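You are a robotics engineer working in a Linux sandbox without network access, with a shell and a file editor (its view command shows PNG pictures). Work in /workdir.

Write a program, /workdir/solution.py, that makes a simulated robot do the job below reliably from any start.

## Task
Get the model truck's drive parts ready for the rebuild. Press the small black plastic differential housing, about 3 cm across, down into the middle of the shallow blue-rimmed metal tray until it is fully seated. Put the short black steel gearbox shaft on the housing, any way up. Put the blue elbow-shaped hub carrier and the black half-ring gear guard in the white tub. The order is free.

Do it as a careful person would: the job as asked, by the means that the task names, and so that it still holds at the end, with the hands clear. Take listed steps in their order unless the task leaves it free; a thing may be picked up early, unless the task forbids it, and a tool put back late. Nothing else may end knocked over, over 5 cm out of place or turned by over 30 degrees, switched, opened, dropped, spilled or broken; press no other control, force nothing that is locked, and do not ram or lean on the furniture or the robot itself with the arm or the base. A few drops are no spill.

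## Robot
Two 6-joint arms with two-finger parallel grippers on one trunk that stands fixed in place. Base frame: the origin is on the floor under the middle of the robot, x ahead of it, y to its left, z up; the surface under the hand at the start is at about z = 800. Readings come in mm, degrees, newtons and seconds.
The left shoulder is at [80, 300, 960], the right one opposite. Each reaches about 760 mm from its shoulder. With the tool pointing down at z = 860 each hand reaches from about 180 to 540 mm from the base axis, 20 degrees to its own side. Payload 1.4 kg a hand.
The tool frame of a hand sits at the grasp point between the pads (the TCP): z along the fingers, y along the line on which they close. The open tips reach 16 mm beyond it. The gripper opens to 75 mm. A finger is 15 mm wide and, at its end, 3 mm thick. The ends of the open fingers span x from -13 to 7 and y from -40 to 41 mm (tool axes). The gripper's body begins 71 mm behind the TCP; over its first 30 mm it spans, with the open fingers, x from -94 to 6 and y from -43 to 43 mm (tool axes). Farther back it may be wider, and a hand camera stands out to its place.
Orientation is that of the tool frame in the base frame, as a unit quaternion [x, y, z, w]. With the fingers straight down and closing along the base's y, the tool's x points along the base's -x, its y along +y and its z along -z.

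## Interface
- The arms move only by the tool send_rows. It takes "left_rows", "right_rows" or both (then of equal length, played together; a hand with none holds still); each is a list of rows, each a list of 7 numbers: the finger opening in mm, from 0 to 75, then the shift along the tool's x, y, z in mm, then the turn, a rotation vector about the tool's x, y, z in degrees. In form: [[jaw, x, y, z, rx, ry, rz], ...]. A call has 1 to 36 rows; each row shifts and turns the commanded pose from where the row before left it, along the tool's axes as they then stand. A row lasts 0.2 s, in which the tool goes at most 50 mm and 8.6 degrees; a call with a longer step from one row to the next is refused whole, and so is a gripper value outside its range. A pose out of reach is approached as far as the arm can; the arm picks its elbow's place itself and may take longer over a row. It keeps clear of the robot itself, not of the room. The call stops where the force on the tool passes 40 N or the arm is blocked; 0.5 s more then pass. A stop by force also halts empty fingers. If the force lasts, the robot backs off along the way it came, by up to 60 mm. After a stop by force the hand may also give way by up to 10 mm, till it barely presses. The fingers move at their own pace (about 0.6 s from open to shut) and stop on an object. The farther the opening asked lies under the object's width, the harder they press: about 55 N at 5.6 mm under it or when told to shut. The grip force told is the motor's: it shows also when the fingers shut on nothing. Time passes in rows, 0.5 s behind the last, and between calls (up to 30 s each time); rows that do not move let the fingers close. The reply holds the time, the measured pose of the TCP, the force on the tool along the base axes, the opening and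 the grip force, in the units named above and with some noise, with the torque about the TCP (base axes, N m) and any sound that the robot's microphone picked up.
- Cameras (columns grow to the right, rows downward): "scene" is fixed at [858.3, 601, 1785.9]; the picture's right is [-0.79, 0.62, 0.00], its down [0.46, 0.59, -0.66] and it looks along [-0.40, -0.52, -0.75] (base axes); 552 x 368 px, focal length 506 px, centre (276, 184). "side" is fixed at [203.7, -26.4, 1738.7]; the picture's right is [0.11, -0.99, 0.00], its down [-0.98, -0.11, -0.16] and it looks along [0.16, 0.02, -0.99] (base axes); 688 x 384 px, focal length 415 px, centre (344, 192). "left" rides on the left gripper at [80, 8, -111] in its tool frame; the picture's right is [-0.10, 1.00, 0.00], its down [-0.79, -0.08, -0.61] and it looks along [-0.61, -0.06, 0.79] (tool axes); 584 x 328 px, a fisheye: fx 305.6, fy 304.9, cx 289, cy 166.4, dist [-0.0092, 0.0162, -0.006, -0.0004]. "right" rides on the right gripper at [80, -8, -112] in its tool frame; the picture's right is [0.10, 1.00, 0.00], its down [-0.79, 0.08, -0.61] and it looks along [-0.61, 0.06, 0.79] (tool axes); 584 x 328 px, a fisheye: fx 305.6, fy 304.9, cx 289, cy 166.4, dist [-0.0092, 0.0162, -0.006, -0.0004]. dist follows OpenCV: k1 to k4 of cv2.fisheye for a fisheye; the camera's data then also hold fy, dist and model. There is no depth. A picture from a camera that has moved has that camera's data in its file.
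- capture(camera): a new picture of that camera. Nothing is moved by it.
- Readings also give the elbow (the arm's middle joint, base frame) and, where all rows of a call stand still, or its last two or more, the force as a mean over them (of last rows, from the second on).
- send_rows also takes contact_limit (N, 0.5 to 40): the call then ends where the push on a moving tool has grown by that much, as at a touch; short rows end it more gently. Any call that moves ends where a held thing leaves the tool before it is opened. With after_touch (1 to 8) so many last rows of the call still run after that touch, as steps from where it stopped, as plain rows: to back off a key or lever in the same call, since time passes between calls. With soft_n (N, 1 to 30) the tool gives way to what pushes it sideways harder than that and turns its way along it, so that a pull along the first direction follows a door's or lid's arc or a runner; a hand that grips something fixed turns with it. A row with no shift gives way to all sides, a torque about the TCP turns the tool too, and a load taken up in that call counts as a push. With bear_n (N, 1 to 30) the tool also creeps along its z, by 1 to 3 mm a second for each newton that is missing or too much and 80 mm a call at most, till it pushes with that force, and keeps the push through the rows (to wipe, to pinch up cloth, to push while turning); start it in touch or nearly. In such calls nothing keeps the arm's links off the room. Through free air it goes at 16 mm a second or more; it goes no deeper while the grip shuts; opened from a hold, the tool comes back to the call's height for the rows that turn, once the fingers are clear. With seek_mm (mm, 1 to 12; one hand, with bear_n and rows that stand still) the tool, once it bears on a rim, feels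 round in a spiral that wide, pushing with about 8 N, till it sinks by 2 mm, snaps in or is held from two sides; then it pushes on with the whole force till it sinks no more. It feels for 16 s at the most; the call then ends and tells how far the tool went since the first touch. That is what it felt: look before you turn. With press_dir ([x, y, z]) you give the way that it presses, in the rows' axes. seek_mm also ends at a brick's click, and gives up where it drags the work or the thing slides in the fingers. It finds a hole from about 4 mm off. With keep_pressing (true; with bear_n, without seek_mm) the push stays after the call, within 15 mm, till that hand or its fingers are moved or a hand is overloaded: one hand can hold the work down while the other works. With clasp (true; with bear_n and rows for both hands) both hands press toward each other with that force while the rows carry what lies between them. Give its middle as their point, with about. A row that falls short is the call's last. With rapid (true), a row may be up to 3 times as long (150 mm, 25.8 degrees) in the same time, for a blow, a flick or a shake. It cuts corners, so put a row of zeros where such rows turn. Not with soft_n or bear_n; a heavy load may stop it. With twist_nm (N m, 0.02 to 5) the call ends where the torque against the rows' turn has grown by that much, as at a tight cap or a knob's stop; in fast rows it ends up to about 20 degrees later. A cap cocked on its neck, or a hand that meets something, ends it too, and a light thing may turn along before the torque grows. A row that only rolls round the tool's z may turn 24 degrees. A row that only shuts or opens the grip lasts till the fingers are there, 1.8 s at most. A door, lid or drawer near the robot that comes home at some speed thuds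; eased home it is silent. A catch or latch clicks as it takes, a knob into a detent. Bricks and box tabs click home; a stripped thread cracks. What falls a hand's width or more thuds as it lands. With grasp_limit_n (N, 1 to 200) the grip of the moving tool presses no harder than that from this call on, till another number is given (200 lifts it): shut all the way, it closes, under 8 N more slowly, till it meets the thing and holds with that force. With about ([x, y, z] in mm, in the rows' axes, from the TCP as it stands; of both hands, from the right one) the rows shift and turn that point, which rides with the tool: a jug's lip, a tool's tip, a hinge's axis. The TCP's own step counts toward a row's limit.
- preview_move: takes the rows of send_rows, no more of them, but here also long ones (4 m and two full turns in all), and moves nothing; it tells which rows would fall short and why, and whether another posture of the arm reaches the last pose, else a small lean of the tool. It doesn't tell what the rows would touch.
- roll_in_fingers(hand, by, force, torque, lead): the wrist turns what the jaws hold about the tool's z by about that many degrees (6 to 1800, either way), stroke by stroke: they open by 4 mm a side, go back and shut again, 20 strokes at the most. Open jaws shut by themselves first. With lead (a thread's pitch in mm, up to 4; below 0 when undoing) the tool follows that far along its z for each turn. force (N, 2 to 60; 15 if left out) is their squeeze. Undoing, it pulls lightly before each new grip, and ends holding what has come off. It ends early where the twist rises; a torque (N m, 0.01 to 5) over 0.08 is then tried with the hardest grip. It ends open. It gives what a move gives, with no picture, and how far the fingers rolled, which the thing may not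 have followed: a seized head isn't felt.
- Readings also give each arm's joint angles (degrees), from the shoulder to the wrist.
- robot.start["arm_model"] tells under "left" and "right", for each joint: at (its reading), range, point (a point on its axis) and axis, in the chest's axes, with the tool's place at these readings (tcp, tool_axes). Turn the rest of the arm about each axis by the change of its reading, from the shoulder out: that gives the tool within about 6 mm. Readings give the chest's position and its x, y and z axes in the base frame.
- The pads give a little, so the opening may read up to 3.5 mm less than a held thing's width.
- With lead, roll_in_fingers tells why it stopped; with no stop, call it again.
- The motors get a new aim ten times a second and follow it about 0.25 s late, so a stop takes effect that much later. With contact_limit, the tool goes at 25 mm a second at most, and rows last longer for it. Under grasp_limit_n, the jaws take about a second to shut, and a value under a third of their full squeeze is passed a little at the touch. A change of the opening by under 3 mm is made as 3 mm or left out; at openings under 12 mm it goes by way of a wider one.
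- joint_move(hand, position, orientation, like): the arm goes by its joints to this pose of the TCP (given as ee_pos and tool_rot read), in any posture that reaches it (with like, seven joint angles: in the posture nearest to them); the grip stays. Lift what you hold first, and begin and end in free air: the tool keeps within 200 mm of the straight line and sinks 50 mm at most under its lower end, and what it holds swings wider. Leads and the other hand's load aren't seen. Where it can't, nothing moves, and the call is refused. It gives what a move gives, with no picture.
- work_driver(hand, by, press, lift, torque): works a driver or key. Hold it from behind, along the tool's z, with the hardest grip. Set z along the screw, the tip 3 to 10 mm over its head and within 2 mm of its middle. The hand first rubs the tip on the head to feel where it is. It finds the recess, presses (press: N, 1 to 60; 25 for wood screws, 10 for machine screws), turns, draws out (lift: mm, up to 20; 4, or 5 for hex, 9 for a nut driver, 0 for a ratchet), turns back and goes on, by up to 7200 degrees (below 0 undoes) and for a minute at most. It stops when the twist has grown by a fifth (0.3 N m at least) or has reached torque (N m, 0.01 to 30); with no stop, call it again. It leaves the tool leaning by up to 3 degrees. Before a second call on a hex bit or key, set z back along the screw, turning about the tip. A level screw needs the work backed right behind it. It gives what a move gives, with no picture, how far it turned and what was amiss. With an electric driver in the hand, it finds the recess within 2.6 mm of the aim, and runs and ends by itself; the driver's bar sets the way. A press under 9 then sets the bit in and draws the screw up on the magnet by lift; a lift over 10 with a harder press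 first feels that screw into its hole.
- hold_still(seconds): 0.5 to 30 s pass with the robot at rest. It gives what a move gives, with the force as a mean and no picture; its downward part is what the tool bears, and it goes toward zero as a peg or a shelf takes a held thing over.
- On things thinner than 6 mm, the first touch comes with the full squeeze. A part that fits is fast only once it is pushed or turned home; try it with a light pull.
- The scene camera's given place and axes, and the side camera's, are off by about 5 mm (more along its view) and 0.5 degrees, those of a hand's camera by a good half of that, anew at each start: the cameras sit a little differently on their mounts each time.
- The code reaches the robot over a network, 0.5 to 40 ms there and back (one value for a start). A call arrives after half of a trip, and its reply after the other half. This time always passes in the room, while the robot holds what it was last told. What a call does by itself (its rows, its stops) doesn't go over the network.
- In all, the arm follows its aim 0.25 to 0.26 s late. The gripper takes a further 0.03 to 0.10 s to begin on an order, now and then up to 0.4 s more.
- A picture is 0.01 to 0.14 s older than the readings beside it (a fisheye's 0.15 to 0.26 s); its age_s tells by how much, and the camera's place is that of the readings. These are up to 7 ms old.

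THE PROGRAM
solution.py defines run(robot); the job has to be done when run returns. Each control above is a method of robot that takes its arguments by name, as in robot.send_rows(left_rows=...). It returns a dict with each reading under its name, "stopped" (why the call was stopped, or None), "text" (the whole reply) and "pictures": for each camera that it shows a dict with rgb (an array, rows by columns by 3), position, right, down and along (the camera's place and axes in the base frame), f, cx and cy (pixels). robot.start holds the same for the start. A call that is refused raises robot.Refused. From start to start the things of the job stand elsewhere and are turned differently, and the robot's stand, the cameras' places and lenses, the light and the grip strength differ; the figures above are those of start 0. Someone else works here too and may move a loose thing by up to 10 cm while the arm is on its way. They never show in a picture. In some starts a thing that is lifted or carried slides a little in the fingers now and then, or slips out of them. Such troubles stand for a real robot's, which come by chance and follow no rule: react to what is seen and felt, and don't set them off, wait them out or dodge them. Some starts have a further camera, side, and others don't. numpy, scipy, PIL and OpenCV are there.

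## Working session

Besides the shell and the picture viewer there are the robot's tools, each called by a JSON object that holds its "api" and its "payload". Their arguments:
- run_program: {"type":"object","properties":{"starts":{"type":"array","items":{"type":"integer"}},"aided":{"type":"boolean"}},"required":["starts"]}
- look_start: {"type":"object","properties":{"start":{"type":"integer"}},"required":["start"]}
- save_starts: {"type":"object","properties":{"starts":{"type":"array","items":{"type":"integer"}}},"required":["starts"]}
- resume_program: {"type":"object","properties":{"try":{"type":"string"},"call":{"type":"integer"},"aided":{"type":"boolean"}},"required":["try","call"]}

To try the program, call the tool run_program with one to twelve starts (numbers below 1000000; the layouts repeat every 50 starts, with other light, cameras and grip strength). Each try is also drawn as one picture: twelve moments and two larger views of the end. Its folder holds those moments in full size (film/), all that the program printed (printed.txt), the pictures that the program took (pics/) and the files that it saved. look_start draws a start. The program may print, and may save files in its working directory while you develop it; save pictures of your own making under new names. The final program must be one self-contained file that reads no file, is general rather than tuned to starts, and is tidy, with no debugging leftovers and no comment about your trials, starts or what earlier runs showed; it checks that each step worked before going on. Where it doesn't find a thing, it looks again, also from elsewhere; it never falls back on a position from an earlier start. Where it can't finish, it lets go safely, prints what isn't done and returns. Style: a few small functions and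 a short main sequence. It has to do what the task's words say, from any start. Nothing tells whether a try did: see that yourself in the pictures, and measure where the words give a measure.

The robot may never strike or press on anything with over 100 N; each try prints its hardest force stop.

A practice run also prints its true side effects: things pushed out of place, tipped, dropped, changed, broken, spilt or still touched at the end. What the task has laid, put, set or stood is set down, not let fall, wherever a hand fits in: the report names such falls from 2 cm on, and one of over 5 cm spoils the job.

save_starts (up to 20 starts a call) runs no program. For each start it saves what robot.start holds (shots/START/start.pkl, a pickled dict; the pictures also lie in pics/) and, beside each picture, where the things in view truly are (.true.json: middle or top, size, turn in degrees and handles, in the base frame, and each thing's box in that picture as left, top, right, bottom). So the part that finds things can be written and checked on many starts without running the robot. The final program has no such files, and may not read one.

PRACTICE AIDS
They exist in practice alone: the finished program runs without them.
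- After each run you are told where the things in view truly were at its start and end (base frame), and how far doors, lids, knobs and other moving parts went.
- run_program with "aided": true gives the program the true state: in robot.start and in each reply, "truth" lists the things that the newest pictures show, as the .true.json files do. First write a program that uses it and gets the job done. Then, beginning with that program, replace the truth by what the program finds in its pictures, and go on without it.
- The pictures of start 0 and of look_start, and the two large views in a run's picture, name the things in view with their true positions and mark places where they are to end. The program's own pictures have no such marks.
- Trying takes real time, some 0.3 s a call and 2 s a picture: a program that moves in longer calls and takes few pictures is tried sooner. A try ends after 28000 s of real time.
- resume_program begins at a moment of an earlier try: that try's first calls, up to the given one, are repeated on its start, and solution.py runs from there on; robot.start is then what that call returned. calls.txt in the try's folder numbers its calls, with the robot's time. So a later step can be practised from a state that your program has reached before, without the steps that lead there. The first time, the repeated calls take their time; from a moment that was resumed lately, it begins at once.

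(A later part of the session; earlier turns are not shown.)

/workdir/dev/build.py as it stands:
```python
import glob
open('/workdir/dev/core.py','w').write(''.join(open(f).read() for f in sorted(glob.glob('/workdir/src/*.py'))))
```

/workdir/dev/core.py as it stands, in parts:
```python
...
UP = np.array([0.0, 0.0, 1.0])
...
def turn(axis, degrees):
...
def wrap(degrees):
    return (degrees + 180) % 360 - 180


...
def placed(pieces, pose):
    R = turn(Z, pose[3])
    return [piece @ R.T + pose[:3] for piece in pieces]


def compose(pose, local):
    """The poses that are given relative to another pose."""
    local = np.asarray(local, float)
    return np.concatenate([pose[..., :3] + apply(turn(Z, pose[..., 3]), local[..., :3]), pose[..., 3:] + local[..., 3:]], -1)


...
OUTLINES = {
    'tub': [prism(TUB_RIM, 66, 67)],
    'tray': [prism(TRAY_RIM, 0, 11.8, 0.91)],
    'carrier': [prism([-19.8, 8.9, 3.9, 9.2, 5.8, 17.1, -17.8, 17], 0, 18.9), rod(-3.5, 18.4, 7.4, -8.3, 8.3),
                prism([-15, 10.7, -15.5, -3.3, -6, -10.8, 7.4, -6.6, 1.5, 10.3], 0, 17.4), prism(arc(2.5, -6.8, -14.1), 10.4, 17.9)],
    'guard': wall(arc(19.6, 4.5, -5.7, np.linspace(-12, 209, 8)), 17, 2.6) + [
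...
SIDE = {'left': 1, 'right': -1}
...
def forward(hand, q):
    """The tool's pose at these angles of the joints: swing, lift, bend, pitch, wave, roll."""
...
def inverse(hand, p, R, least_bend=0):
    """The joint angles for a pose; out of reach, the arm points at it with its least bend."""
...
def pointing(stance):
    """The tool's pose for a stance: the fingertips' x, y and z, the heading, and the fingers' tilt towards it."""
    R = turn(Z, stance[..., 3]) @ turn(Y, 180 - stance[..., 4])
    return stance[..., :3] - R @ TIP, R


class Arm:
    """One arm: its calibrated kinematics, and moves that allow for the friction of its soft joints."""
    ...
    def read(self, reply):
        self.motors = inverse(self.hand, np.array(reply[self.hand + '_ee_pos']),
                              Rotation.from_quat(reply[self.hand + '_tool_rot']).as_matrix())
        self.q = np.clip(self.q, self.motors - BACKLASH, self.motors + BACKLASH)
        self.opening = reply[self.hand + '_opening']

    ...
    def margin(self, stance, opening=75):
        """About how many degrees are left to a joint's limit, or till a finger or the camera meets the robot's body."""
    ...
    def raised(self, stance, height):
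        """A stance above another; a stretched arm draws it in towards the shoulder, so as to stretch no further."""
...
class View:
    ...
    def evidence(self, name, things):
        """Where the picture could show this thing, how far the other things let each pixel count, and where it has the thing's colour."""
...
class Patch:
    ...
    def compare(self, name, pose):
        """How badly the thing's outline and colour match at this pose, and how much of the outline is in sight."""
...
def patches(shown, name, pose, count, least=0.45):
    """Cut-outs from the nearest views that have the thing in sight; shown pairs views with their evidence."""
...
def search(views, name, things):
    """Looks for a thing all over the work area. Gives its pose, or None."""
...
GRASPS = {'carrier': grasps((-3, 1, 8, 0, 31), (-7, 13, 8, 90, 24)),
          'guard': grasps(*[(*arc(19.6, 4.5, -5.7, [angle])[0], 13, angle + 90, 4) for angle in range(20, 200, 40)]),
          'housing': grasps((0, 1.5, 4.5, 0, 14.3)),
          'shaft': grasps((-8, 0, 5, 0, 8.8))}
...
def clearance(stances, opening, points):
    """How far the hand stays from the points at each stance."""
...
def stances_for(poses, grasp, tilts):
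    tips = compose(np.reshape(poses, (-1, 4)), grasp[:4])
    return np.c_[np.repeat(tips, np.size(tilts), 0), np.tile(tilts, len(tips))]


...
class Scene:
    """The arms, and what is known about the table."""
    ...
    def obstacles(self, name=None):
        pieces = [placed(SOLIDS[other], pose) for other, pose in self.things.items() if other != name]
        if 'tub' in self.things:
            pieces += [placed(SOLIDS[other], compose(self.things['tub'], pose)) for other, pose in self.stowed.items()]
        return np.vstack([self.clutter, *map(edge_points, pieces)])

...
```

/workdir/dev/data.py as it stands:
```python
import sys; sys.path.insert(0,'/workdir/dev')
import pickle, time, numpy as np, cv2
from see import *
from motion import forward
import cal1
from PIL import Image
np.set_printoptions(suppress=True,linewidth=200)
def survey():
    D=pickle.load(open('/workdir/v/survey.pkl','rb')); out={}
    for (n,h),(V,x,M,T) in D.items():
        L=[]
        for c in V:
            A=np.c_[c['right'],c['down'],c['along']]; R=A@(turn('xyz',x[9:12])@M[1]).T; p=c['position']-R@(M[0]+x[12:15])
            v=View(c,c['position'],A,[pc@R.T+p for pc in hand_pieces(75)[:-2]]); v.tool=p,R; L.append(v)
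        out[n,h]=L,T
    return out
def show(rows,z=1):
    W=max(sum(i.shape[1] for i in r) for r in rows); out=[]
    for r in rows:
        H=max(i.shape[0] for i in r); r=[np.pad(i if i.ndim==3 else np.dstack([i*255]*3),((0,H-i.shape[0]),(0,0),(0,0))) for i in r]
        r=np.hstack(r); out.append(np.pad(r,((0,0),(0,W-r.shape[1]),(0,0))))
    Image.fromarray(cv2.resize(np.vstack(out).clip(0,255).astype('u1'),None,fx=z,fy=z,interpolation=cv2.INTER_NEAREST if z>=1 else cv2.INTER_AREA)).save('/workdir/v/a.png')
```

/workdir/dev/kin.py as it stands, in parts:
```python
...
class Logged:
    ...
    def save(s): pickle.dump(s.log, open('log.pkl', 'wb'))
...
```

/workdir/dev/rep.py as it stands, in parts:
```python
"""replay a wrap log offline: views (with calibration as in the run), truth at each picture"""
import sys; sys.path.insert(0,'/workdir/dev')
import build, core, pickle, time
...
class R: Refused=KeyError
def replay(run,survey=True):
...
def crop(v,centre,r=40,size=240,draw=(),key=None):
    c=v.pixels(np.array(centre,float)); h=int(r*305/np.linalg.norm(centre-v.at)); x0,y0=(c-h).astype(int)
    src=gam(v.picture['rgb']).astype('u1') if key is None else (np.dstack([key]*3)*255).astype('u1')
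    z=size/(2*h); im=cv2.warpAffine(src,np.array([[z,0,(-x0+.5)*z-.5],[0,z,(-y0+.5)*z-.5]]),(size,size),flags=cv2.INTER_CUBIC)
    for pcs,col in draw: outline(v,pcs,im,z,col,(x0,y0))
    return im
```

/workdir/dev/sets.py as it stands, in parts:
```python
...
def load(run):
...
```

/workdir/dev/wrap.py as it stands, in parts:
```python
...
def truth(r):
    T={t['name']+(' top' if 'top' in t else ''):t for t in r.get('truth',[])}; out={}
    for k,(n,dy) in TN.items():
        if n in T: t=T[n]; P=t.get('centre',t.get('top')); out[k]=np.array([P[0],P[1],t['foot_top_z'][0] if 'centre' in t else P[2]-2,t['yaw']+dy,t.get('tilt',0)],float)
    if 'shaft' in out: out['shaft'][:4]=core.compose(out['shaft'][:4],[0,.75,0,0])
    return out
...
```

```bash
cd /workdir; cat > /tmp/a.py <<'E'
import sys; sys.path.insert(0,'/workdir/dev')
from rep import *
arms,V,N=replay('036_start28')
L=pickle.load(open('/workdir/runs/036_start28/log.pkl','rb')); r=R(); r.start=L[0][2]
sc=Scene(r); sc.arms=list(arms.values()); k=[k for _,k in N if k['kind']=='survey'][0]; sc.things=dict(k['things']); sc.clutter=k['clutter']
print(sc.things)
sc.things['guard']=np.array([670,33,800,-45.])
pts=sc.obstacles('guard')
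for a in sc.arms:
    print(a.hand,a.offset,a.shift)
    for g in GRASPS['guard']:
        for t in (40,45,48,50):
            st=stances_for(sc.things['guard'],g,t)
            q=inverse(a.hand,*pointing(st-[*a.shift,0,0]))-a.offset
            if abs(q[0,5])<100: print(g,t,st[0],q[0],a.margin(st,20),a.margin(a.raised(st,70)),clearance(st,20,pts))
E
python /tmp/a.py
```

```text
{'tub': array([ 595.2, -183.8,  800. ,   -2.6]), 'tray': array([566.7,  12.4, 800. , 117.4]), 'carrier': array([451. , -68.9, 800. , 343.2]), 'guard': array([666.6,  33.4, 800. , 315.3]), 'housing': array([423. , 107.9, 800. , 691.7]), 'shaft': array([ 371. , -132.9,  800. ,  346.2])}
left [-0.4  0.2  0.5 -0.7  1.  -2.9] [0.  2.4 5.8]
[ 22.9   1.   13.  110.    4. ] 40 [686.9  17.5 813.   65.   40. ] [-30.7   7.2  -0.5 103.2  38.8 -95. ] [-14.5] [-14.5] [-5.3]
[ 22.9   1.   13.  110.    4. ] 45 [686.9  17.5 813.   65.   45. ] [-31.8   6.5  -0.5 104.6  43.6 -97.3] [-14.5] [-14.5] [-5.9]
[ 22.9   1.   13.  110.    4. ] 48 [686.9  17.5 813.   65.   48. ] [-32.5   6.   -0.5 105.6  46.4 -98.8] [-14.5] [-14.5] [-7.]
[ 22.9   1.   13.  110.    4. ] 50 [686.9  17.5 813.   65.   50. ] [-32.9   5.7  -0.5 106.4  48.3 -99.9] [-14.5] [-14.5] [-7.1]
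[ 14.3  11.3  13.  330.    4. ] 40 [688.1  30.9 813.  285.   40. ] [-17.4   7.7  -0.5  74.2 -33.7  52.9] [-14.5] [-14.5] [28.6]
[ 14.3  11.3  13.  330.    4. ] 45 [688.1  30.9 813.  285.   45. ] [-16.3   7.   -0.5  70.2 -38.   51.8] [-14.5] [-14.5] [15.1]
[ 14.3  11.3  13.  330.    4. ] 48 [688.1  30.9 813.  285.   48. ] [-15.6   6.4  -0.5  67.5 -40.5  51. ] [-14.5] [-14.5] [7.]
[ 14.3  11.3  13.  330.    4. ] 50 [688.1  30.9 813.  285.   50. ] [-15.2   6.   -0.5  65.7 -42.2  50.3] [-14.5] [-14.5] [1.7]
[  1.1  13.6  13.  370.    4. ] 40 [680.4  41.8 813.  325.   40. ] [-20.8   7.5  -0.5  59.3  -9.8  13.6] [-14.5] [-14.5] [32.5]
[  1.1  13.6  13.  370.    4. ] 45 [680.4  41.8 813.  325.   45. ] [-20.4  12.4  11.6  47.1 -10.9  13. ] [-2.4] [-3.1] [21.5]
[  1.1  13.6  13.  370.    4. ] 48 [680.4  41.8 813.  325.   48. ] [-20.2  19.   26.6  35.7 -11.6  12.6] [12.6] [12.] [16.8]
[  1.1  13.6  13.  370.    4. ] 50 [680.4  41.8 813.  325.   50. ] [-20.1  21.5  32.9  30.  -12.   12.4] [18.9] [18.3] [15.3]
[-10.5   6.9  13.  410.    4. ] 40 [667.4  45.3 813.  365.   40. ] [-26.2   7.9  -0.5  63.2  18.7 -22.3] [-14.5] [-14.5] [28.3]
[-10.5   6.9  13.  410.    4. ] 45 [667.4  45.3 813.  365.   45. ] [-26.9  11.6   9.2  52.6  21.2 -21.2] [-4.8] [-5.8] [19.6]
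[-10.5   6.9  13.  410.    4. ] 48 [667.4  45.3 813.  365.   48. ] [-27.4  18.4  24.6  41.2  22.7 -20.4] [10.6] [10.] [14.7]
[-10.5   6.9  13.  410.    4. ] 50 [667.4  45.3 813.  365.   50. ] [-27.7  20.9  30.8  35.5  23.7 -19.8] [16.8] [16.2] [11.6]
[-15.1  -5.7  13.  450.    4. ] 40 [655.3  39.6 813.  405.   40. ] [-30.2   8.2  -0.5  87.3  37.6 -68.6] [-14.5] [-14.5] [37.6]
[-15.1  -5.7  13.  450.    4. ] 45 [655.3  39.6 813.  405.   45. ] [-31.5   7.5  -0.5  85.6  42.6 -68.9] [-14.5] [-14.5] [35.]
[-15.1  -5.7  13.  450.    4. ] 48 [655.3  39.6 813.  405.   48. ] [-32.3   7.   -0.5  84.5  45.6 -69. ] [-14.5] [-14.5] [30.9]
[-15.1  -5.7  13.  450.    4. ] 50 [655.3  39.6 813.  405.   50. ] [-32.7   6.7  -0.5  83.8  47.6 -69. ] [-14.5] [-14.5] [28.3]
right [ 0.3 -0.  -0.2  4.5 -0.9  0.5] [18.3 -0.2  1.2]
[ 22.9   1.   13.  110.    4. ] 40 [686.9  17.5 813.   65.   40. ] [ 22.8   8.2   0.2  61.7  26.3 -35. ] [-13.8] [-13.8] [-5.3]
[ 22.9   1.   13.  110.    4. ] 45 [686.9  17.5 813.   65.   45. ] [ 21.9   7.4   0.2  56.6  29.6 -33.7] [-13.8] [-13.8] [-5.9]
[ 22.9   1.   13.  110.    4. ] 48 [686.9  17.5 813.   65.   48. ] [ 21.4   6.7   0.2  53.3  31.6 -32.8] [-13.8] [-13.8] [-7.]
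[ 22.9   1.   13.  110.    4. ] 50 [686.9  17.5 813.   65.   50. ] [ 21.    6.3   0.2  51.   32.8 -32. ] [-13.8] [-13.8] [-7.1]
[ 14.3  11.3  13.  150.    4. ] 40 [688.1  30.9 813.  105.   40. ] [ 21.6   8.1   0.2  87.8  40.6 -81.5] [-13.8] [-13.8] [8.1]
[ 14.3  11.3  13.  150.    4. ] 45 [688.1  30.9 813.  105.   45. ] [ 20.4   7.5   0.2  87.2  45.6 -82.4] [-13.8] [-13.8] [-3.]
[ 14.3  11.3  13.  150.    4. ] 48 [688.1  30.9 813.  105.   48. ] [ 19.7   7.    0.2  86.9  48.7 -83. ] [-13.8] [-13.8] [-7.4]
[ 14.3  11.3  13.  150.    4. ] 50 [688.1  30.9 813.  105.   50. ] [ 19.3   6.7   0.2  86.7  50.7 -83.4] [-13.8] [-13.8] [-12.]
[  1.1  13.6  13.  370.    4. ] 40 [680.4  41.8 813.  325.   40. ] [ 35.5   8.3   0.2  78.4 -36.5  65.1] [-13.8] [-13.8] [32.5]
[  1.1  13.6  13.  370.    4. ] 45 [680.4  41.8 813.  325.   45. ] [ 36.7   7.6   0.2  76.  -41.3  64.8] [-13.8] [-13.8] [21.5]
[  1.1  13.6  13.  370.    4. ] 48 [680.4  41.8 813.  325.   48. ] [ 37.4   7.2   0.2  74.4 -44.3  64.5] [-13.8] [-13.8] [16.8]
[  1.1  13.6  13.  370.    4. ] 50 [680.4  41.8 813.  325.   50. ] [ 37.8   6.8   0.2  73.3 -46.2  64.2] [-13.8] [-13.8] [15.3]
[-10.5   6.9  13.  410.    4. ] 40 [667.4  45.3 813.  365.   40. ] [ 33.3   8.2   0.2  57.3 -17.   22.1] [-13.8] [-13.8] [28.3]
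[-10.5   6.9  13.  410.    4. ] 45 [667.4  45.3 813.  365.   45. ] [ 33.9   7.2   0.2  51.6 -19.3  21.1] [-13.8] [-13.8] [19.6]
[-10.5   6.9  13.  410.    4. ] 48 [667.4  45.3 813.  365.   48. ] [ 34.3   6.5   0.2  48.  -20.6  20.3] [-13.8] [-13.8] [14.7]
[-10.5   6.9  13.  410.    4. ] 50 [667.4  45.3 813.  365.   50. ] [ 34.6   6.    0.2  45.6 -21.5  19.7] [-13.8] [-13.8] [11.6]
[-15.1  -5.7  13.  450.    4. ] 40 [655.3  39.6 813.  405.   40. ] [ 28.2   8.3   0.2  55.   11.4 -13.3] [-13.8] [-13.8] [37.6]
[-15.1  -5.7  13.  450.    4. ] 45 [655.3  39.6 813.  405.   45. ] [ 27.8  14.4  14.6  41.7  12.7 -12.6] [0.6] [-0.] [35.]
[-15.1  -5.7  13.  450.    4. ] 48 [655.3  39.6 813.  405.   48. ] [ 27.6  20.3  28.4  30.9  13.5 -12.1] [14.4] [13.8] [30.9]
[-15.1  -5.7  13.  450.    4. ] 50 [655.3  39.6 813.  405.   50. ] [ 27.4  22.8  34.5  25.3  14.  -11.8] [20.5] [19.9] [28.3]
```

View /workdir/runs/036_start28/pics/000_side.png

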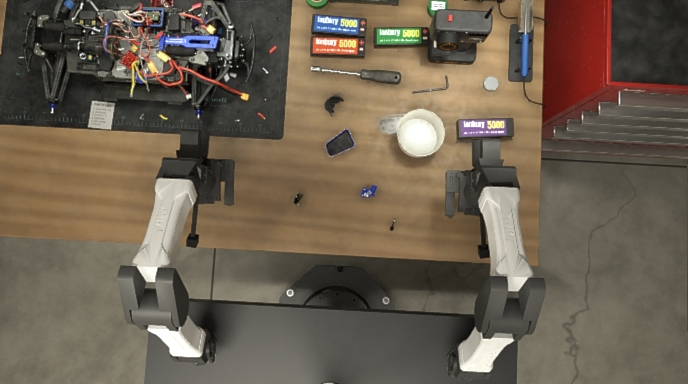

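```bash
cd /workdir; cat > dev/hous.py <<'E'
import sys,glob,re
import numpy as np
np.set_printoptions(suppress=True,linewidth=220,precision=1)
name=sys.argv[1]; rows=[]
nums=lambda s:[float(x) for x in re.findall(r'-?\d+\.?\d*',s)]
for d in sorted(sum([glob.glob(f'/workdir/runs/{a}*') for a in sys.argv[2:]],[])):
    cur=None
    for l in open(d+'/trace.txt'):
        w=l.split()
        if len(w)<4: continue
        if w[2]=='PLAN':
            if w[3]!=name: cur=None
            elif cur is None or 'R' in cur: cur={'hand':w[5][0],'tilt':re.search(r'\] (\d+) ',l)[1],'flip':nums(l.split('[')[1])[3]}
        if cur is None: continue
        if w[2]=='refit' and 'G' not in cur: cur['E']=nums(l.split('err')[1])[:2]
        if w[2]=='gripped': cur['G']=nums(l.split('gripped')[1])
        if w[2]=='lifted': cur['L']=nums(l.split('lifted')[1])
        if w[2]=='placed': cur['P']=nums(l.split('placed')[1])
        if w[2]=='released' and 'G' in cur:
            cur['R']=nums(l.split('rel [')[1]); G,L,P,R=[cur[k] for k in 'GLPR']
            print(d.split('/')[-1][:11].ljust(11),cur['hand'],'t%2s'%cur['tilt'],'f%3d'%cur['flip'],'b%3d'%G[0],'ah %4.1f ab %4.1f'%(G[2],G[3]),'| G %4.1f %4.1f | L %4.1f %4.1f %4.1f t%2d| P b%3d %4.1f %4.1f | R %4.1f %4.1f'%(*G[4:6],*L[1:4],L[5],P[0],*P[2:4],*R[:2]))
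            rows.append([G[2],G[4],L[1],P[2],np.hypot(*R[:2])])
rows=np.array(rows); print(rows.mean(0),rows.std(0)); print(np.polyfit(rows[:,0],rows[:,2],1),np.polyfit(rows[:,0],rows[:,3],1))
E
python dev/hous.py housing 035 036; python dev/hous.py shaft 035 036 | tail -22
```

```text
035_start11 r t34 f180 b104 ah  1.2 ab  0.2 | G -0.3 -0.7 | L  0.6 -0.5 -3.7 t 4| P b 38  2.7 -0.3 | R -1.6  1.6
035_start12 l t27 f180 b104 ah -0.7 ab -0.0 | G  1.4 -0.8 | L  0.9  0.3 -0.5 t 3| P b 31  1.1  0.8 | R  0.0  0.0
035_start13 r t40 f180 b 65 ah  0.9 ab  0.2 | G  0.5 -1.2 | L  1.7 -0.4 -2.3 t 2| P b 26  2.9 -3.2 | R -4.9  1.3
035_start13 r t40 f180 b 31 ah  6.0 ab -1.8 | G  5.8 -2.0 | L  5.6 -1.8 -1.3 t 2| P b 25  4.9 -2.2 | R -4.9  1.4
035_start14 r t27 f  0 b 46 ah  0.1 ab -0.8 | G  0.8 -0.5 | L  0.8 -0.5 -3.0 t 1| P b 49  4.2 -0.3 | R -0.6  2.9
035_start2  l t20 f180 b114 ah  0.4 ab -0.4 | G  2.0  1.1 | L  1.6  0.7 -1.8 t 1| P b 46  2.0 -1.1 | R -2.2 -0.4
035_start5  l t10 f180 b100 ah -0.8 ab -1.2 | G  1.6 -0.2 | L  1.1  0.6 -2.2 t 0| P b 42 -0.5 -0.4 | R  1.4 -0.4
035_start8  l t34 f  0 b 87 ah  2.3 ab  2.1 | G  1.9  1.5 | L  1.5  2.4 -6.6 t12| P b 34  1.5  3.7 | R -0.5 -3.6
035_start9  l t34 f  0 b101 ah -0.2 ab  0.6 | G  2.2 -0.5 | L  1.8  0.6 -6.2 t14| P b 35  0.6  0.6 | R -2.0 -2.5
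036_start15 l t20 f180 b 79 ah  1.1 ab  0.0 | G  2.0  1.3 | L  1.7  2.1 -2.4 t 2| P b 44  3.3  0.3 | R -0.8  2.1
036_start16 l t10 f  0 b123 ah  0.5 ab -0.2 | G  1.9  1.3 | L  1.7  1.0 -2.1 t 4| P b 50  2.0  0.1 | R  0.5 -0.9
036_start17 l t27 f180 b116 ah  0.9 ab -0.1 | G  2.3  0.2 | L  0.9  0.3 -2.5 t 3| P b 37  2.3  0.7 | R  0.6  1.3
036_start18 r t34 f  0 b 83 ah  4.1 ab  2.5 | G  3.0 -0.7 | L  3.8  1.0 -5.8 t13| P b 33  5.9  1.7 | R -3.2  3.1
036_start19 l t40 f  0 b109 ah  3.7 ab  2.8 | G  4.2  0.6 | L  4.1  0.9 -4.9 t15| P b 37  4.3  0.2 | R  2.3 -2.8
036_start20 r t20 f  0 b 42 ah  3.4 ab  0.3 | G  3.8 -1.2 | L  4.0 -0.4 -7.8 t12| P b 55  5.3 -0.5 | R  0.1  3.6
036_start21 l t20 f180 b 74 ah  0.0 ab -0.9 | G  1.0 -0.4 | L  1.1 -0.4 -1.6 t 0| P b 44  2.1  0.8 | R  1.9  0.6
036_start22 l t27 f180 b100 ah  0.8 ab -0.5 | G  2.0 -2.0 | L  1.9 -1.8 -1.2 t 2| P b 37  2.5 -0.3 | R  0.0  0.0
036_start23 r t27 f180 b 79 ah  0.7 ab -1.0 | G  0.1  0.6 | L  0.5  0.9 -5.9 t 1| P b 33  3.5 -0.6 | R -0.2  2.2
036_start28 l t34 f  0 b109 ah  3.2 ab  2.0 | G  3.1  0.4 | L  3.2  0.4 -5.5 t12| P b 35  3.4  0.3 | R -4.1 -3.5
036_start28 r t34 f  0 b 46 ah  3.1 ab  1.4 | G  3.9 -1.0 | L  3.8  0.2 -4.2 t14| P b 46  3.5 -0.3 | R -0.5 -3.1
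[1.5 2.2 2.1 2.9 2.8] [1.8 1.5 1.4 1.6 1.5]
[0.7 1. ] [0.7 1.8]
035_start5  l t10 f  0 b 69 ah -0.3 ab -0.4 | G  1.1  0.9 | L  0.1  1.0 -1.3 t 1| P b 48  0.6  1.2 | R  4.9  0.7
035_start8  r t20 f  0 b 53 ah -0.3 ab  0.2 | G  2.6  0.6 | L  2.5 -0.3 -0.6 t 0| P b 84  0.6 -1.4 | R -214.5 -73.7
035_start8  l t40 f180 b 91 ah  1.2 ab  2.3 | G -3.2  1.3 | L -3.0  1.5 -1.8 t 1| P b 41 -1.2  2.5 | R  0.7  0.5
035_start9  l t40 f180 b 84 ah -0.7 ab -0.3 | G  2.1  0.7 | L  1.7  0.0 -1.2 t 1| P b 39 -0.6 -0.6 | R  5.4  0.0
036_start15 r t 0 f180 b106 ah -0.0 ab  0.1 | G -0.4  1.3 | L -0.3  1.1 -1.2 t 0| P b 74 -2.6 -1.9 | R 201.4 114.6
036_start15 l t20 f  0 b 83 ah  0.6 ab  0.3 | G  1.8  2.2 | L  1.5  1.7 -2.5 t 1| P b 48  2.6  0.7 | R  5.1 -0.5
036_start16 l t20 f180 b 76 ah -1.2 ab -1.1 | G  0.9  0.5 | L  0.8  0.4 -1.7 t 1| P b 65  1.5 -0.3 | R  3.2 -0.7
036_start17 l t 0 f  0 b 73 ah -0.2 ab -0.0 | G  1.7  0.8 | L  1.9  0.4 -0.6 t 0| P b 67  0.4  1.8 | R 169.5 28.0
036_start17 l t27 f  0 b 85 ah  0.0 ab  0.1 | G  0.9  2.3 | L  0.5  1.7 -0.2 t 0| P b 42  3.0  1.2 | R  4.8  0.7
036_start18 r t10 f  0 b 72 ah -0.8 ab -0.3 | G  2.2  1.7 | L  1.1  2.2 -0.5 t 1| P b 75 -1.2 -0.6 | R -221.4  8.1
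036_start18 r t34 f180 b 76 ah  0.9 ab  0.7 | G -0.5  0.2 | L  0.3 -0.0 -2.1 t 2| P b 24 -0.9  1.1 | R  1.1  0.2
036_start19 r t10 f180 b 99 ah -0.9 ab  0.4 | G  0.0 -0.6 | L -0.4 -0.1 -1.5 t 0| P b 68 -0.3 -0.7 | R -65.1 -198.3
036_start19 l t45 f180 b 71 ah  0.2 ab  1.5 | G -0.5 -0.5 | L -0.6 -0.7 -2.4 t 0| P b 34  0.0 -1.0 | R  4.5 -0.2
036_start20 r t20 f180 b108 ah -0.2 ab  0.8 | G  0.4  0.6 | L  0.0  0.1 -1.2 t 0| P b 49  0.3 -1.6 | R  3.2 -0.1
036_start21 r t10 f  0 b 98 ah -0.5 ab -0.6 | G  0.9 -1.8 | L  0.7 -1.6 -2.0 t 1| P b 69  1.7 -0.1 | R -23.6 107.3
036_start21 l t10 f  0 b 70 ah  1.1 ab -0.7 | G  0.8 -0.8 | L  0.9 -0.9 -1.5 t 1| P b 32  0.3  1.1 | R  6.0 -0.1
036_start22 l t20 f  0 b 46 ah  0.4 ab  1.5 | G  0.2  1.0 | L -0.3  0.7 -2.0 t 1| P b 28 -0.8  0.0 | R  6.0 -2.3
036_start23 l t27 f  0 b 49 ah -0.4 ab  0.2 | G  2.0  0.8 | L  1.5 -0.0 -0.5 t 0| P b 44  1.6 -0.3 | R  3.2 -0.9
036_start28 r t 0 f  0 b 92 ah -1.2 ab  0.6 | G  0.7  0.5 | L  0.3 -0.1 -2.5 t 2| P b 77 -0.7 -0.2 | R -182.8 83.4
036_start28 r t34 f180 b 76 ah  1.2 ab  0.4 | G  0.6 -0.6 | L  0.0 -0.5 -2.5 t 1| P b 36 -2.7 -1.5 | R  0.9 -1.3
[ 0.   0.6  0.4  0.3 80.2] [  0.7   1.1   1.1   1.4 101.9]
[-0.6  0.4] [-0.4  0.3]
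```

```bash
cd /workdir; cat > dev/hous2.py <<'E'
import sys; sys.path.insert(0,'/workdir/dev')
from rep import *
import glob
rows=[]
for d in sorted(sum([glob.glob(f'/workdir/runs/{a}*') for a in sys.argv[1:]],[])):
    L=pickle.load(open(d+'/log.pkl','rb')); T={}; hist=[]
    for n,k,rep in L:
        if n!='note':
            T={**T,**truth(rep)}; hist.append(T); continue
        if k['kind']=='refit' and k['name']=='tray': est=k['pose']
        if k['kind']=='placed' and k['load'][0]=='housing': P=k; T0=T
        if k['kind']=='released' and k['name']=='housing':
            st=P['stance']; R=turn(Z,-st[3]); T1=k['truth']; ld=P['load'][1]
            f=lambda a,b:(R@(a[:3]-b[:3]))[:2]
            if np.hypot(*f(T1['housing'],T1['tray']))>30: continue
            row=np.r_[ld[0],f(compose(st[:4],ld),est),f(T0['housing'],T0['tray']),f(T1['housing'],T1['tray']),f(T1['tray'],T0['tray']),T0['housing'][4],st[4],np.abs(wrap(ld[3]))]
            rows.append(row); print(d.split('/')[-1].ljust(12),'ah %4.1f  aimerr %4.1f %4.1f | before %4.1f %4.1f | after %4.1f %4.1f | traymove %4.1f %4.1f | roll %2.0f tilt %2.0f flip %3.0f'%tuple(row))
rows=np.array(rows); print(rows.mean(0),'\n',rows.std(0))
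E
python dev/hous2.py 035 036
```

```text
035_start11  ah -1.2  aimerr -0.7 -0.0 | before  2.2 -0.2 | after  2.2 -0.2 | traymove  0.0  0.0 | roll  4 tilt 34 flip 180
035_start12  ah  0.7  aimerr -0.9 -0.3 | before  0.0  0.0 | after  0.0  0.0 | traymove  0.0  0.0 | roll  3 tilt 27 flip 180
035_start13  ah -0.9  aimerr  0.7  0.1 | before  2.2 -1.7 | after  5.1 -0.4 | traymove  0.0  0.0 | roll  2 tilt 40 flip 180
035_start13  ah -6.0  aimerr  2.2  0.1 | before  5.0 -0.3 | after  4.9 -1.3 | traymove  0.0  0.0 | roll  2 tilt 40 flip 180
035_start14  ah -0.1  aimerr  0.4  0.5 | before  3.0 -0.9 | after  3.0  0.1 | traymove  0.0  0.0 | roll  1 tilt 27 flip 180
035_start2   ah -0.4  aimerr  0.3 -0.3 | before  1.4  0.0 | after  0.7 -2.1 | traymove -0.0  1.4 | roll  0 tilt 20 flip 180
035_start5   ah  0.8  aimerr  0.9 -0.1 | before  0.5 -0.9 | after -0.4 -1.3 | traymove  0.9  0.5 | roll  2 tilt 10 flip 180
035_start8   ah -2.3  aimerr  0.7  0.2 | before  2.9  0.8 | after  3.4 -1.1 | traymove  1.0  0.3 | roll 15 tilt 34 flip   0
035_start9   ah  0.2  aimerr  0.0 -0.4 | before  0.8  0.5 | after  2.4 -2.0 | traymove  3.9  1.3 | roll 12 tilt 34 flip   0
036_start15  ah -1.1  aimerr -0.2  1.0 | before  2.1  0.8 | after  2.1  0.8 | traymove  0.0  0.0 | roll  1 tilt 20 flip 180
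036_start16  ah -0.5  aimerr -0.1 -0.0 | before  0.9  0.3 | after  0.9  0.3 | traymove  0.0  0.0 | roll  4 tilt 10 flip   0
036_start17  ah -0.9  aimerr -0.1 -0.8 | before  0.3 -1.0 | after  1.3 -0.6 | traymove -1.0 -0.3 | roll  3 tilt 27 flip 180
036_start18  ah -4.1  aimerr  0.9 -0.2 | before  5.0 -0.0 | after  4.0  2.0 | traymove  2.0 -0.0 | roll 13 tilt 34 flip   0
036_start19  ah -3.7  aimerr  0.0  1.1 | before  4.9  0.9 | after  3.1  1.8 | traymove  7.2  0.9 | roll 15 tilt 40 flip   0
036_start20  ah -3.4  aimerr -0.3 -0.1 | before  4.5  0.4 | after  3.6 -0.1 | traymove  0.0  0.0 | roll 13 tilt 20 flip   0
036_start21  ah -0.0  aimerr -0.6  0.3 | before -0.1  1.0 | after -0.2  2.0 | traymove  0.2 -2.0 | roll  3 tilt 20 flip 180
036_start22  ah -0.8  aimerr -0.8  0.4 | before  0.6  0.8 | after  0.0  0.0 | traymove  0.6  0.8 | roll  2 tilt 27 flip 180
036_start23  ah -0.7  aimerr -0.5 -0.6 | before  2.2 -0.5 | after  2.2 -0.5 | traymove  0.0  0.0 | roll  2 tilt 27 flip 180
036_start28  ah -3.2  aimerr  0.2  0.0 | before  3.1  0.6 | after  4.7 -2.7 | traymove  1.0 -0.1 | roll 13 tilt 34 flip   0
036_start28  ah -3.1  aimerr  0.2 -0.9 | before  4.2  0.7 | after  3.0 -1.0 | traymove  2.8  0.4 | roll 14 tilt 34 flip   0
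[ -1.5   0.1  -0.    2.3   0.1   2.3  -0.3   0.9   0.2   6.2  28.  108. ] 
 [ 1.8  0.7  0.5  1.7  0.7  1.7  1.3  1.8  0.7  5.5  8.9 88.2]
```

```bash
cd /workdir; cat > /tmp/a.py <<'E'
import sys; sys.path.insert(0,'/workdir/dev')
from rep import *
from PIL import Image
arms,V,N=replay('036_start28')
rows=[]
for j,k in N:
    if k['kind']=='refit' and k['name']=='guard':
        v=V[j]; ev=v.evidence('guard',k['things']); c=k['pose'][:3]+8*UP
        d=[(placed(OUTLINES['guard'],k['pose']),(255,0,0))]
        rows.append(np.vstack([crop(v,c,45,280),crop(v,c,45,280,d,ev[...,0]),crop(v,c,45,280,(),ev[...,2])]))
        p=patches([(v,ev)],'guard',k['pose'],1,.25); print(j,v.at,[x.compare('guard',k['pose']) for x in p])
Image.fromarray(np.hstack(rows)).save('/tmp/x.png')
E
python /tmp/a.py
```

```text
24 [548.  -73.4 915.8] [(np.float32(0.024224553), np.float32(0.7050909))]
25 [555.5 -64.2 866.7] [(np.float32(0.54839146), np.float32(0.98928237))]
28 [544.5 -75.  904.4] [(np.float32(0.025484502), np.float32(0.9979939))]
29 [555.8 -66.1 878. ] [(np.float32(0.3134662), np.float32(0.9979617))]
```

View /tmp/x.png

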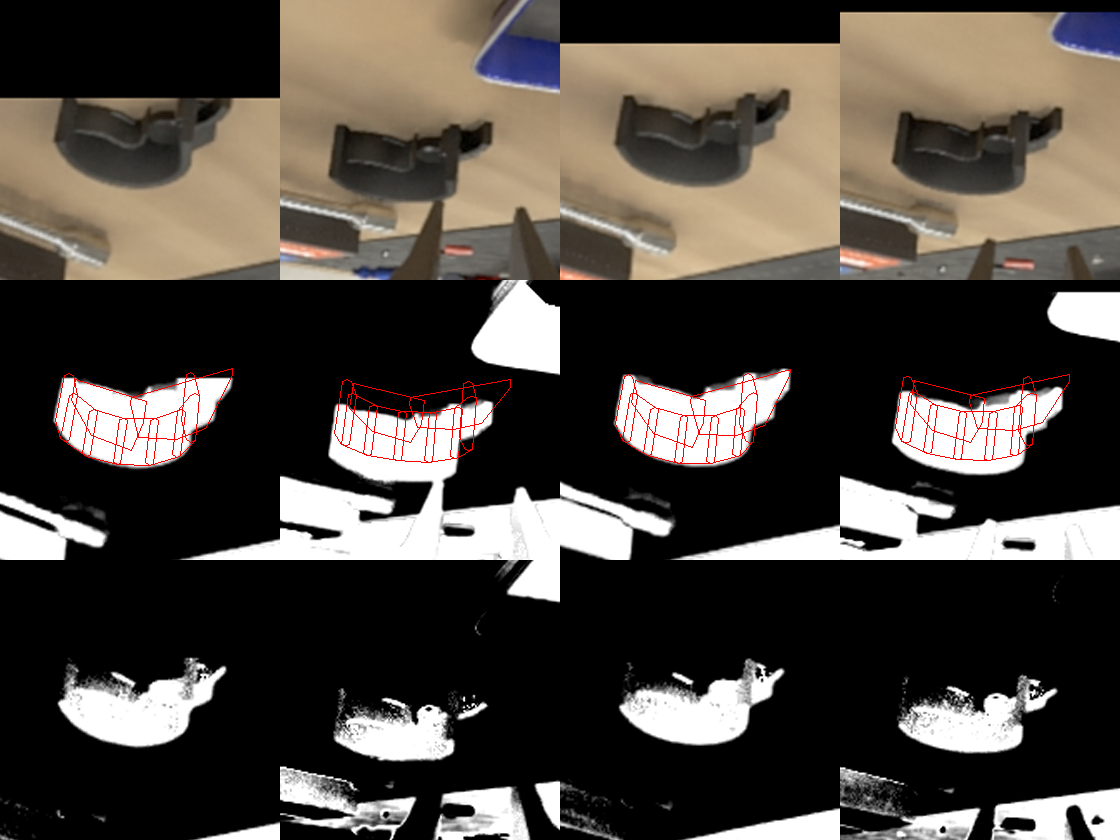

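```bash
cd /workdir; cat > /tmp/a.py <<'E'
import sys; sys.path.insert(0,'/workdir/dev')
from rep import *
import glob
allr=[]
for run in ['036_start28','035_start13','036_start18','036_start19']:
    L=pickle.load(open(f'/workdir/runs/{run}/log.pkl','rb')); r=R(); r.start=L[0][2]; arms={h:Arm(r,h) for h in SIDE}; j=0; s=''
    for n,k,rep in L:
        if n=='send_rows':
            for h,a in arms.items():
                if h+'_rows' in k: a.read(rep)
        if n=='capture':
            a=arms[k['camera']]; pic=rep['pictures'][k['camera']]; p,Rm=forward(a.hand,a.motors)
            d=pic['position']-(p+Rm@a.mount[0])
            if np.abs(d).max()>.5: s+=f' p{j} b{a.motors[2]:.0f} {d} age {pic.get("age_s")};'
            allr.append(np.r_[a.motors[2],d]); j+=1
    print(run,j,s)
print(pic.keys(), rep.keys())
E
python /tmp/a.py
```

```text
036_start28 79  p1 b80 [ 1.1  0.1 -0.4] age 0.205; p4 b27 [ 1.2  0.2 -0.1] age 0.206; p5 b38 [ 1.7 -0.7 -0.1] age 0.209; p6 b79 [ 1.8 -1.8 -0.2] age 0.191; p7 b89 [ 1.4 -0.8 -0.4] age 0.194; p8 b94 [ 0.8  0.1 -0.3] age 0.211; p9 b68 [-1.1 -0.4 -0.5] age 0.194; p17 b37 [-0.  -1.   0.1] age 0.17; p18 b79 [ 0.3 -1.4  0.3] age 0.172; p19 b88 [ 0.3 -0.8  0.4] age 0.165; p21 b69 [1.  0.3 0.4] age 0.175; p23 b107 [0.6 0.4 0. ] age 0.16; p30 b69 [-0.3 -0.6  0.1] age 0.188; p31 b74 [-0.  -0.7 -0. ] age 0.19; p34 b59 [0.6 0.6 0.2] age 0.185; p40 b28 [ 1.3  0.1 -0.5] age 0.193; p41 b102 [ 1.  -0.1 -0.5] age 0.193; p42 b106 [ 1.2  0.3 -0.4] age 0.186; p43 b108 [ 0.8 -0.  -0.4] age 0.211; p45 b107 [ 0.9 -0.  -0.3] age 0.218; p48 b35 [ 0.2  0.4 -0.9] age 0.192; p50 b49 [ 0.9  0.2 -0.7] age 0.2; p55 b47 [0.5 0.3 0.6] age 0.179; p62 b47 [ 0.7 -0.1 -0.3] age 0.195; p63 b84 [0.2 0.6 0.6] age 0.174; p68 b67 [1.  0.3 0.2] age 0.172; p69 b74 [ 0.9  0.1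 -0. ] age 0.165; p70 b75 [1.  0.2 0.1] age 0.18; p71 b77 [0.7 0.5 0. ] age 0.181; p72 b73 [0.9 0.2 0.1] age 0.17; p78 b46 [ 0.8  0.1 -0.5] age 0.219;
035_start13 79  p0 b78 [ 0.1 -0.6  0.2] age 0.217; p1 b81 [ 0.2 -0.9  0. ] age 0.215; p4 b27 [-0.1 -0.9  0.5] age 0.218; p5 b39 [ 0.  -1.6  0.3] age 0.199; p6 b79 [-1.1 -1.7  0.5] age 0.2; p7 b89 [ 0.  -1.2  0.6] age 0.215; p8 b93 [ 0.2 -0.2  0.8] age 0.218; p13 b81 [-0.6 -0.3 -0.2] age 0.235; p17 b39 [-1.1 -0.1  0. ] age 0.242; p18 b79 [-1.1 -0.5 -0.4] age 0.233; p19 b89 [-0.6 -0.1  0.3] age 0.238; p21 b69 [ 0.7 -0.7  0.1] age 0.215; p23 b107 [ 0.5 -0.5  0.3] age 0.239; p25 b48 [ 0.2 -0.3  0.9] age 0.218; p26 b50 [ 0.2 -0.4  0.9] age 0.199; p27 b86 [-1.  -0.1  0.2] age 0.227; p28 b92 [-0.9 -0.3  0. ] age 0.216; p29 b92 [-1.3  0.3  0.2] age 0.222; p32 b57 [0.3 0.  0.6] age 0.243; p35 b66 [ 0.5 -0.6 -0.1] age 0.239; p36 b68 [ 0.6 -0.5  0.2] age 0.223; p40 b35 [-0.  -0.8  0.7] age 0.195; p41 b56 [-1.3 -0.1  0.1] age 0.236; p42 b62 [-1.2 -0.1  0.6] age 0.237; p43 b63 [-1.2 -0.2  0.4] age 0.22; p44 b64 [-1.2 -0.5  0.3] age 0.228; p45 b62 [-1.3 -0.1  0.6] age 0.221; p46 b29 [ 0.5 -0.3  0.5] age 0.228; p47 b34 [ 0.5 -0.1  0.4] age 0.241; p48 b29 [ 0.8 -0.3  0.3] age 0.234; p49 b28 [ 0.5 -0.3  0.8] age 0.22; p51 b43 [ 0.3 -0.6  0.8] age 0.194; p52 b30 [0.3 0.2 0.6] age 0.232; p53 b29 [0.6 0.  0.4] age 0.223; p55 b30 [ 0.2 -0.2  0.8] age 0.236; p59 b26 [ 0.5  0.4 -0. ] age 0.238; p62 b39 [-0.  -0.7  0.7] age 0.193; p64 b26 [-0.4  0.6  0.6] age 0.193; p65 b27 [-0.4  0.4  0.6] age 0.211; p66 b26 [-0.8  0.2  0.4] age 0.217; p67 b29 [-0.8  0.5  0.5] age 0.212; p68 b99 [-1.   0.3  0.2] age 0.245; p69 b103 [-0.7  0.3  0.3] age 0.236; p70 b104 [-1.  -0.1  0.4] age 0.242; p71 b105 [-1.  -0.3  0.5] age 0.239; p72 b104 [-0.8  0.2 -0. ] age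 0.224; p75 b34 [0.6 0.2 0.4] age 0.232; p76 b35 [0.6 0.2 0.5] age 0.226; p78 b38 [ 0.4 -0.6  1. ] age 0.213;
036_start18 96  p0 b79 [ 0.1 -0.2  0.6] age 0.158; p1 b81 [-0.5 -0.5  0.3] age 0.168; p3 b23 [-0.6  0.2  0.8] age 0.165; p4 b28 [-0.2 -0.3  0.7] age 0.185; p5 b37 [-0.4 -0.8  0.4] age 0.185; p6 b79 [-1.1 -1.   0.3] age 0.161; p7 b89 [-0.6 -0.8  0.9] age 0.171; p8 b94 [-0.5  0.1  0.6] age 0.158; p9 b68 [-0.9  0.2  0.6] age 0.178; p10 b56 [-0.1  0.1  0.7] age 0.165; p11 b106 [-0.3  0.1  0.6] age 0.175; p13 b81 [-0.5  0.1  0.2] age 0.206; p17 b38 [-0.9 -0.5  0.5] age 0.213; p18 b79 [-1.1 -0.9  0. ] age 0.19; p19 b89 [-0.9  0.1  0.2] age 0.2; p24 b36 [-0.4  0.1  0.8] age 0.178; p25 b39 [-0.5  0.   0.8] age 0.174; p26 b39 [-0.7 -0.1  0.7] age 0.161; p27 b64 [-1.   0.1  0.3] age 0.196; p28 b66 [-1.   0.3  0.1] age 0.192; p29 b67 [-0.8  0.2  0.1] age 0.182; p31 b34 [-0.6  0.3 -0.1] age 0.199; p32 b40 [-0.5  0.2  0.2] age 0.206; p33 b24 [-0.4 -0.3  0.7] age 0.164; p34 b42 [-0.3 -0.5  0.7] age 0.18; p35 b36 [-0.3 -0.4  0.8] age 0.167; p38 b83 [-0.9  0.2  0.3] age 0.185; p40 b42 [-1.  -0.2  0. ] age 0.202; p41 b91 [-0.8  0.4  0.5] age 0.189; p44 b79 [-0.3 -0.6  0.5] age 0.167; p45 b19 [-0.4  0.3  0.6] age 0.163; p46 b35 [-0.3 -1.2  0.7] age 0.16; p47 b87 [-0.4 -0.5  0.6] age 0.18; p48 b66 [-0.7  0.5  0.6] age 0.167; p49 b105 [-0.5  0.1  0.6] age 0.153; p51 b55 [ 0.  -0.   0.6] age 0.163; p52 b19 [-0.2 -0.4  0.6] age 0.173; p53 b78 [-1.  -1.1  0.7] age 0.17; p54 b92 [-0.1 -0.1  0.9] age 0.157; p56 b81 [-0.7  0.3  0.2] age 0.185; p57 b61 [-0.6  0.3  0.2] age 0.195; p58 b32 [-0.6  0.1 -0.1] age 0.182; p59 b82 [-1.1 -0.7  0.3] age 0.202; p62 b90 [-0.9  0.2  0.5] age 0.208; p63 b96 [-0.7  0.2  0.3] age 0.195; p64 b96 [-1.2  0.4  0.5] age 0.212; p68 b25 [-0.3 -0.8  0.5] age 0.183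; p69 b76 [-0.6 -0.2  0.3] age 0.208; p70 b80 [-0.9  0.2 -0. ] age 0.185; p71 b80 [-0.9  0.   0.2] age 0.195; p72 b81 [-0.9  0.1  0.3] age 0.181; p73 b80 [-0.6  0.5  0.2] age 0.191; p79 b48 [-0.2 -0.5  0.8] age 0.183; p83 b71 [0.5 0.1 0.3] age 0.204; p87 b74 [ 0.4 -0.5  0.2] age 0.181; p88 b75 [ 0.6 -0.5  0.6] age 0.211; p94 b41 [-0.6 -0.1  0.2] age 0.187; p95 b46 [-0.5 -0.1  0.6] age 0.172;
036_start19 68  p1 b81 [0.5 0.7 0.2] age 0.247; p4 b27 [ 0.6  0.5 -0. ] age 0.222; p5 b39 [ 1.1  0.7 -0.2] age 0.229; p6 b79 [ 2.3  0.4 -0.2] age 0.235; p7 b89 [ 1.   0.8 -0.3] age 0.233; p8 b94 [ 0.5  0.1 -0.7] age 0.24; p9 b68 [ 0.3 -0.9 -0.2] age 0.247; p11 b106 [ 0.3 -0.4 -0.5] age 0.226; p13 b81 [ 0.2 -0.6  0.1] age 0.189; p15 b25 [ 0.3  0.5 -0.1] age 0.181; p17 b39 [ 0.9 -0.5 -0.3] age 0.171; p18 b79 [ 1.4 -0.  -0. ] age 0.168; p19 b89 [ 0.8 -0.1 -0.2] age 0.198; p21 b68 [ 0.   0.7 -0.4] age 0.179; p25 b36 [-0.2 -0.1 -0.6] age 0.233; p26 b35 [ 0.6  0.6 -0.2] age 0.224; p27 b70 [ 0.7 -0.2 -0.2] age 0.188; p33 b27 [ 0.8  0.4 -0.7] age 0.221; p34 b69 [ 1.1 -0.3 -0.3] age 0.193; p35 b74 [ 0.9 -0.3 -0. ] age 0.176; p36 b76 [ 1.1 -0.6 -0.1] age 0.18; p38 b22 [-0.1  0.6 -0.5] age 0.193; p40 b25 [ 0.6  0.2 -0.4] age 0.233; p41 b103 [ 0.5  0.1 -0.7] age 0.237; p42 b107 [ 0.7  0.2 -0.6] age 0.233; p44 b109 [ 0.6  0.  -0.5] age 0.231; p45 b107 [ 0.6 -0.4 -0.3] age 0.237; p46 b36 [ 0.7  0.4 -0.6] age 0.226; p47 b37 [ 1.1  0.4 -0.8] age 0.222; p48 b38 [ 0.8  0.6 -0.5] age 0.227; p49 b36 [ 1.   0.3 -0.7] age 0.243; p50 b37 [ 0.3  0.3 -0.7] age 0.226; p51 b41 [ 0.6 -0.1 -0.3] age 0.168; p52 b91 [ 0.8 -0.3 -0.2] age 0.174; p53 b97 [ 0.8 -0.5 -0.1] age 0.17; p54 b98 [ 0.8 -0.1 -0.2] age 0.185; p55 b98 [ 1.1 -0.2 -0. ] age 0.191; p56 b97 [ 0.5 -0.6 -0.2] age 0.174; p57 b64 [ 0.5 -0.5 -0.7] age 0.223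; p58 b69 [ 0.3 -0.5 -0.9] age 0.219; p59 b70 [ 0.4 -1.  -0.7] age 0.235; p60 b70 [ 0.5 -0.3 -0.7] age 0.24; p61 b68 [ 0.6 -0.3 -1. ] age 0.223; p62 b32 [ 1.5  0.1 -0.6] age 0.226; p63 b34 [ 1.3  0.5 -0.7] age 0.233; p64 b34 [ 0.7  0.5 -0.7] age 0.238; p65 b35 [ 1.1  0.2 -0.7] age 0.22;
dict_keys(['position', 'right', 'down', 'along', 'f', 'cx', 'cy', 'fy', 'dist', 'model', 'age_s', 'rgb']) dict_keys(['stopped', 'text', 't', 'left_ee_pos', 'left_tool_rot', 'left_force', 'left_mean force', 'left_ft_torque', 'left_opening', 'left_gripper_force', 'left_joint angles', 'left_elbow', 'right_ee_pos', 'right_tool_rot', 'right_force', 'right_mean force', 'right_ft_torque', 'right_opening', 'right_gripper_force', 'right_joint angles', 'right_elbow', "right joints allow a turn about the tool's z of", 'chest position', 'chest axes', 'truth', 'pictures'])
```

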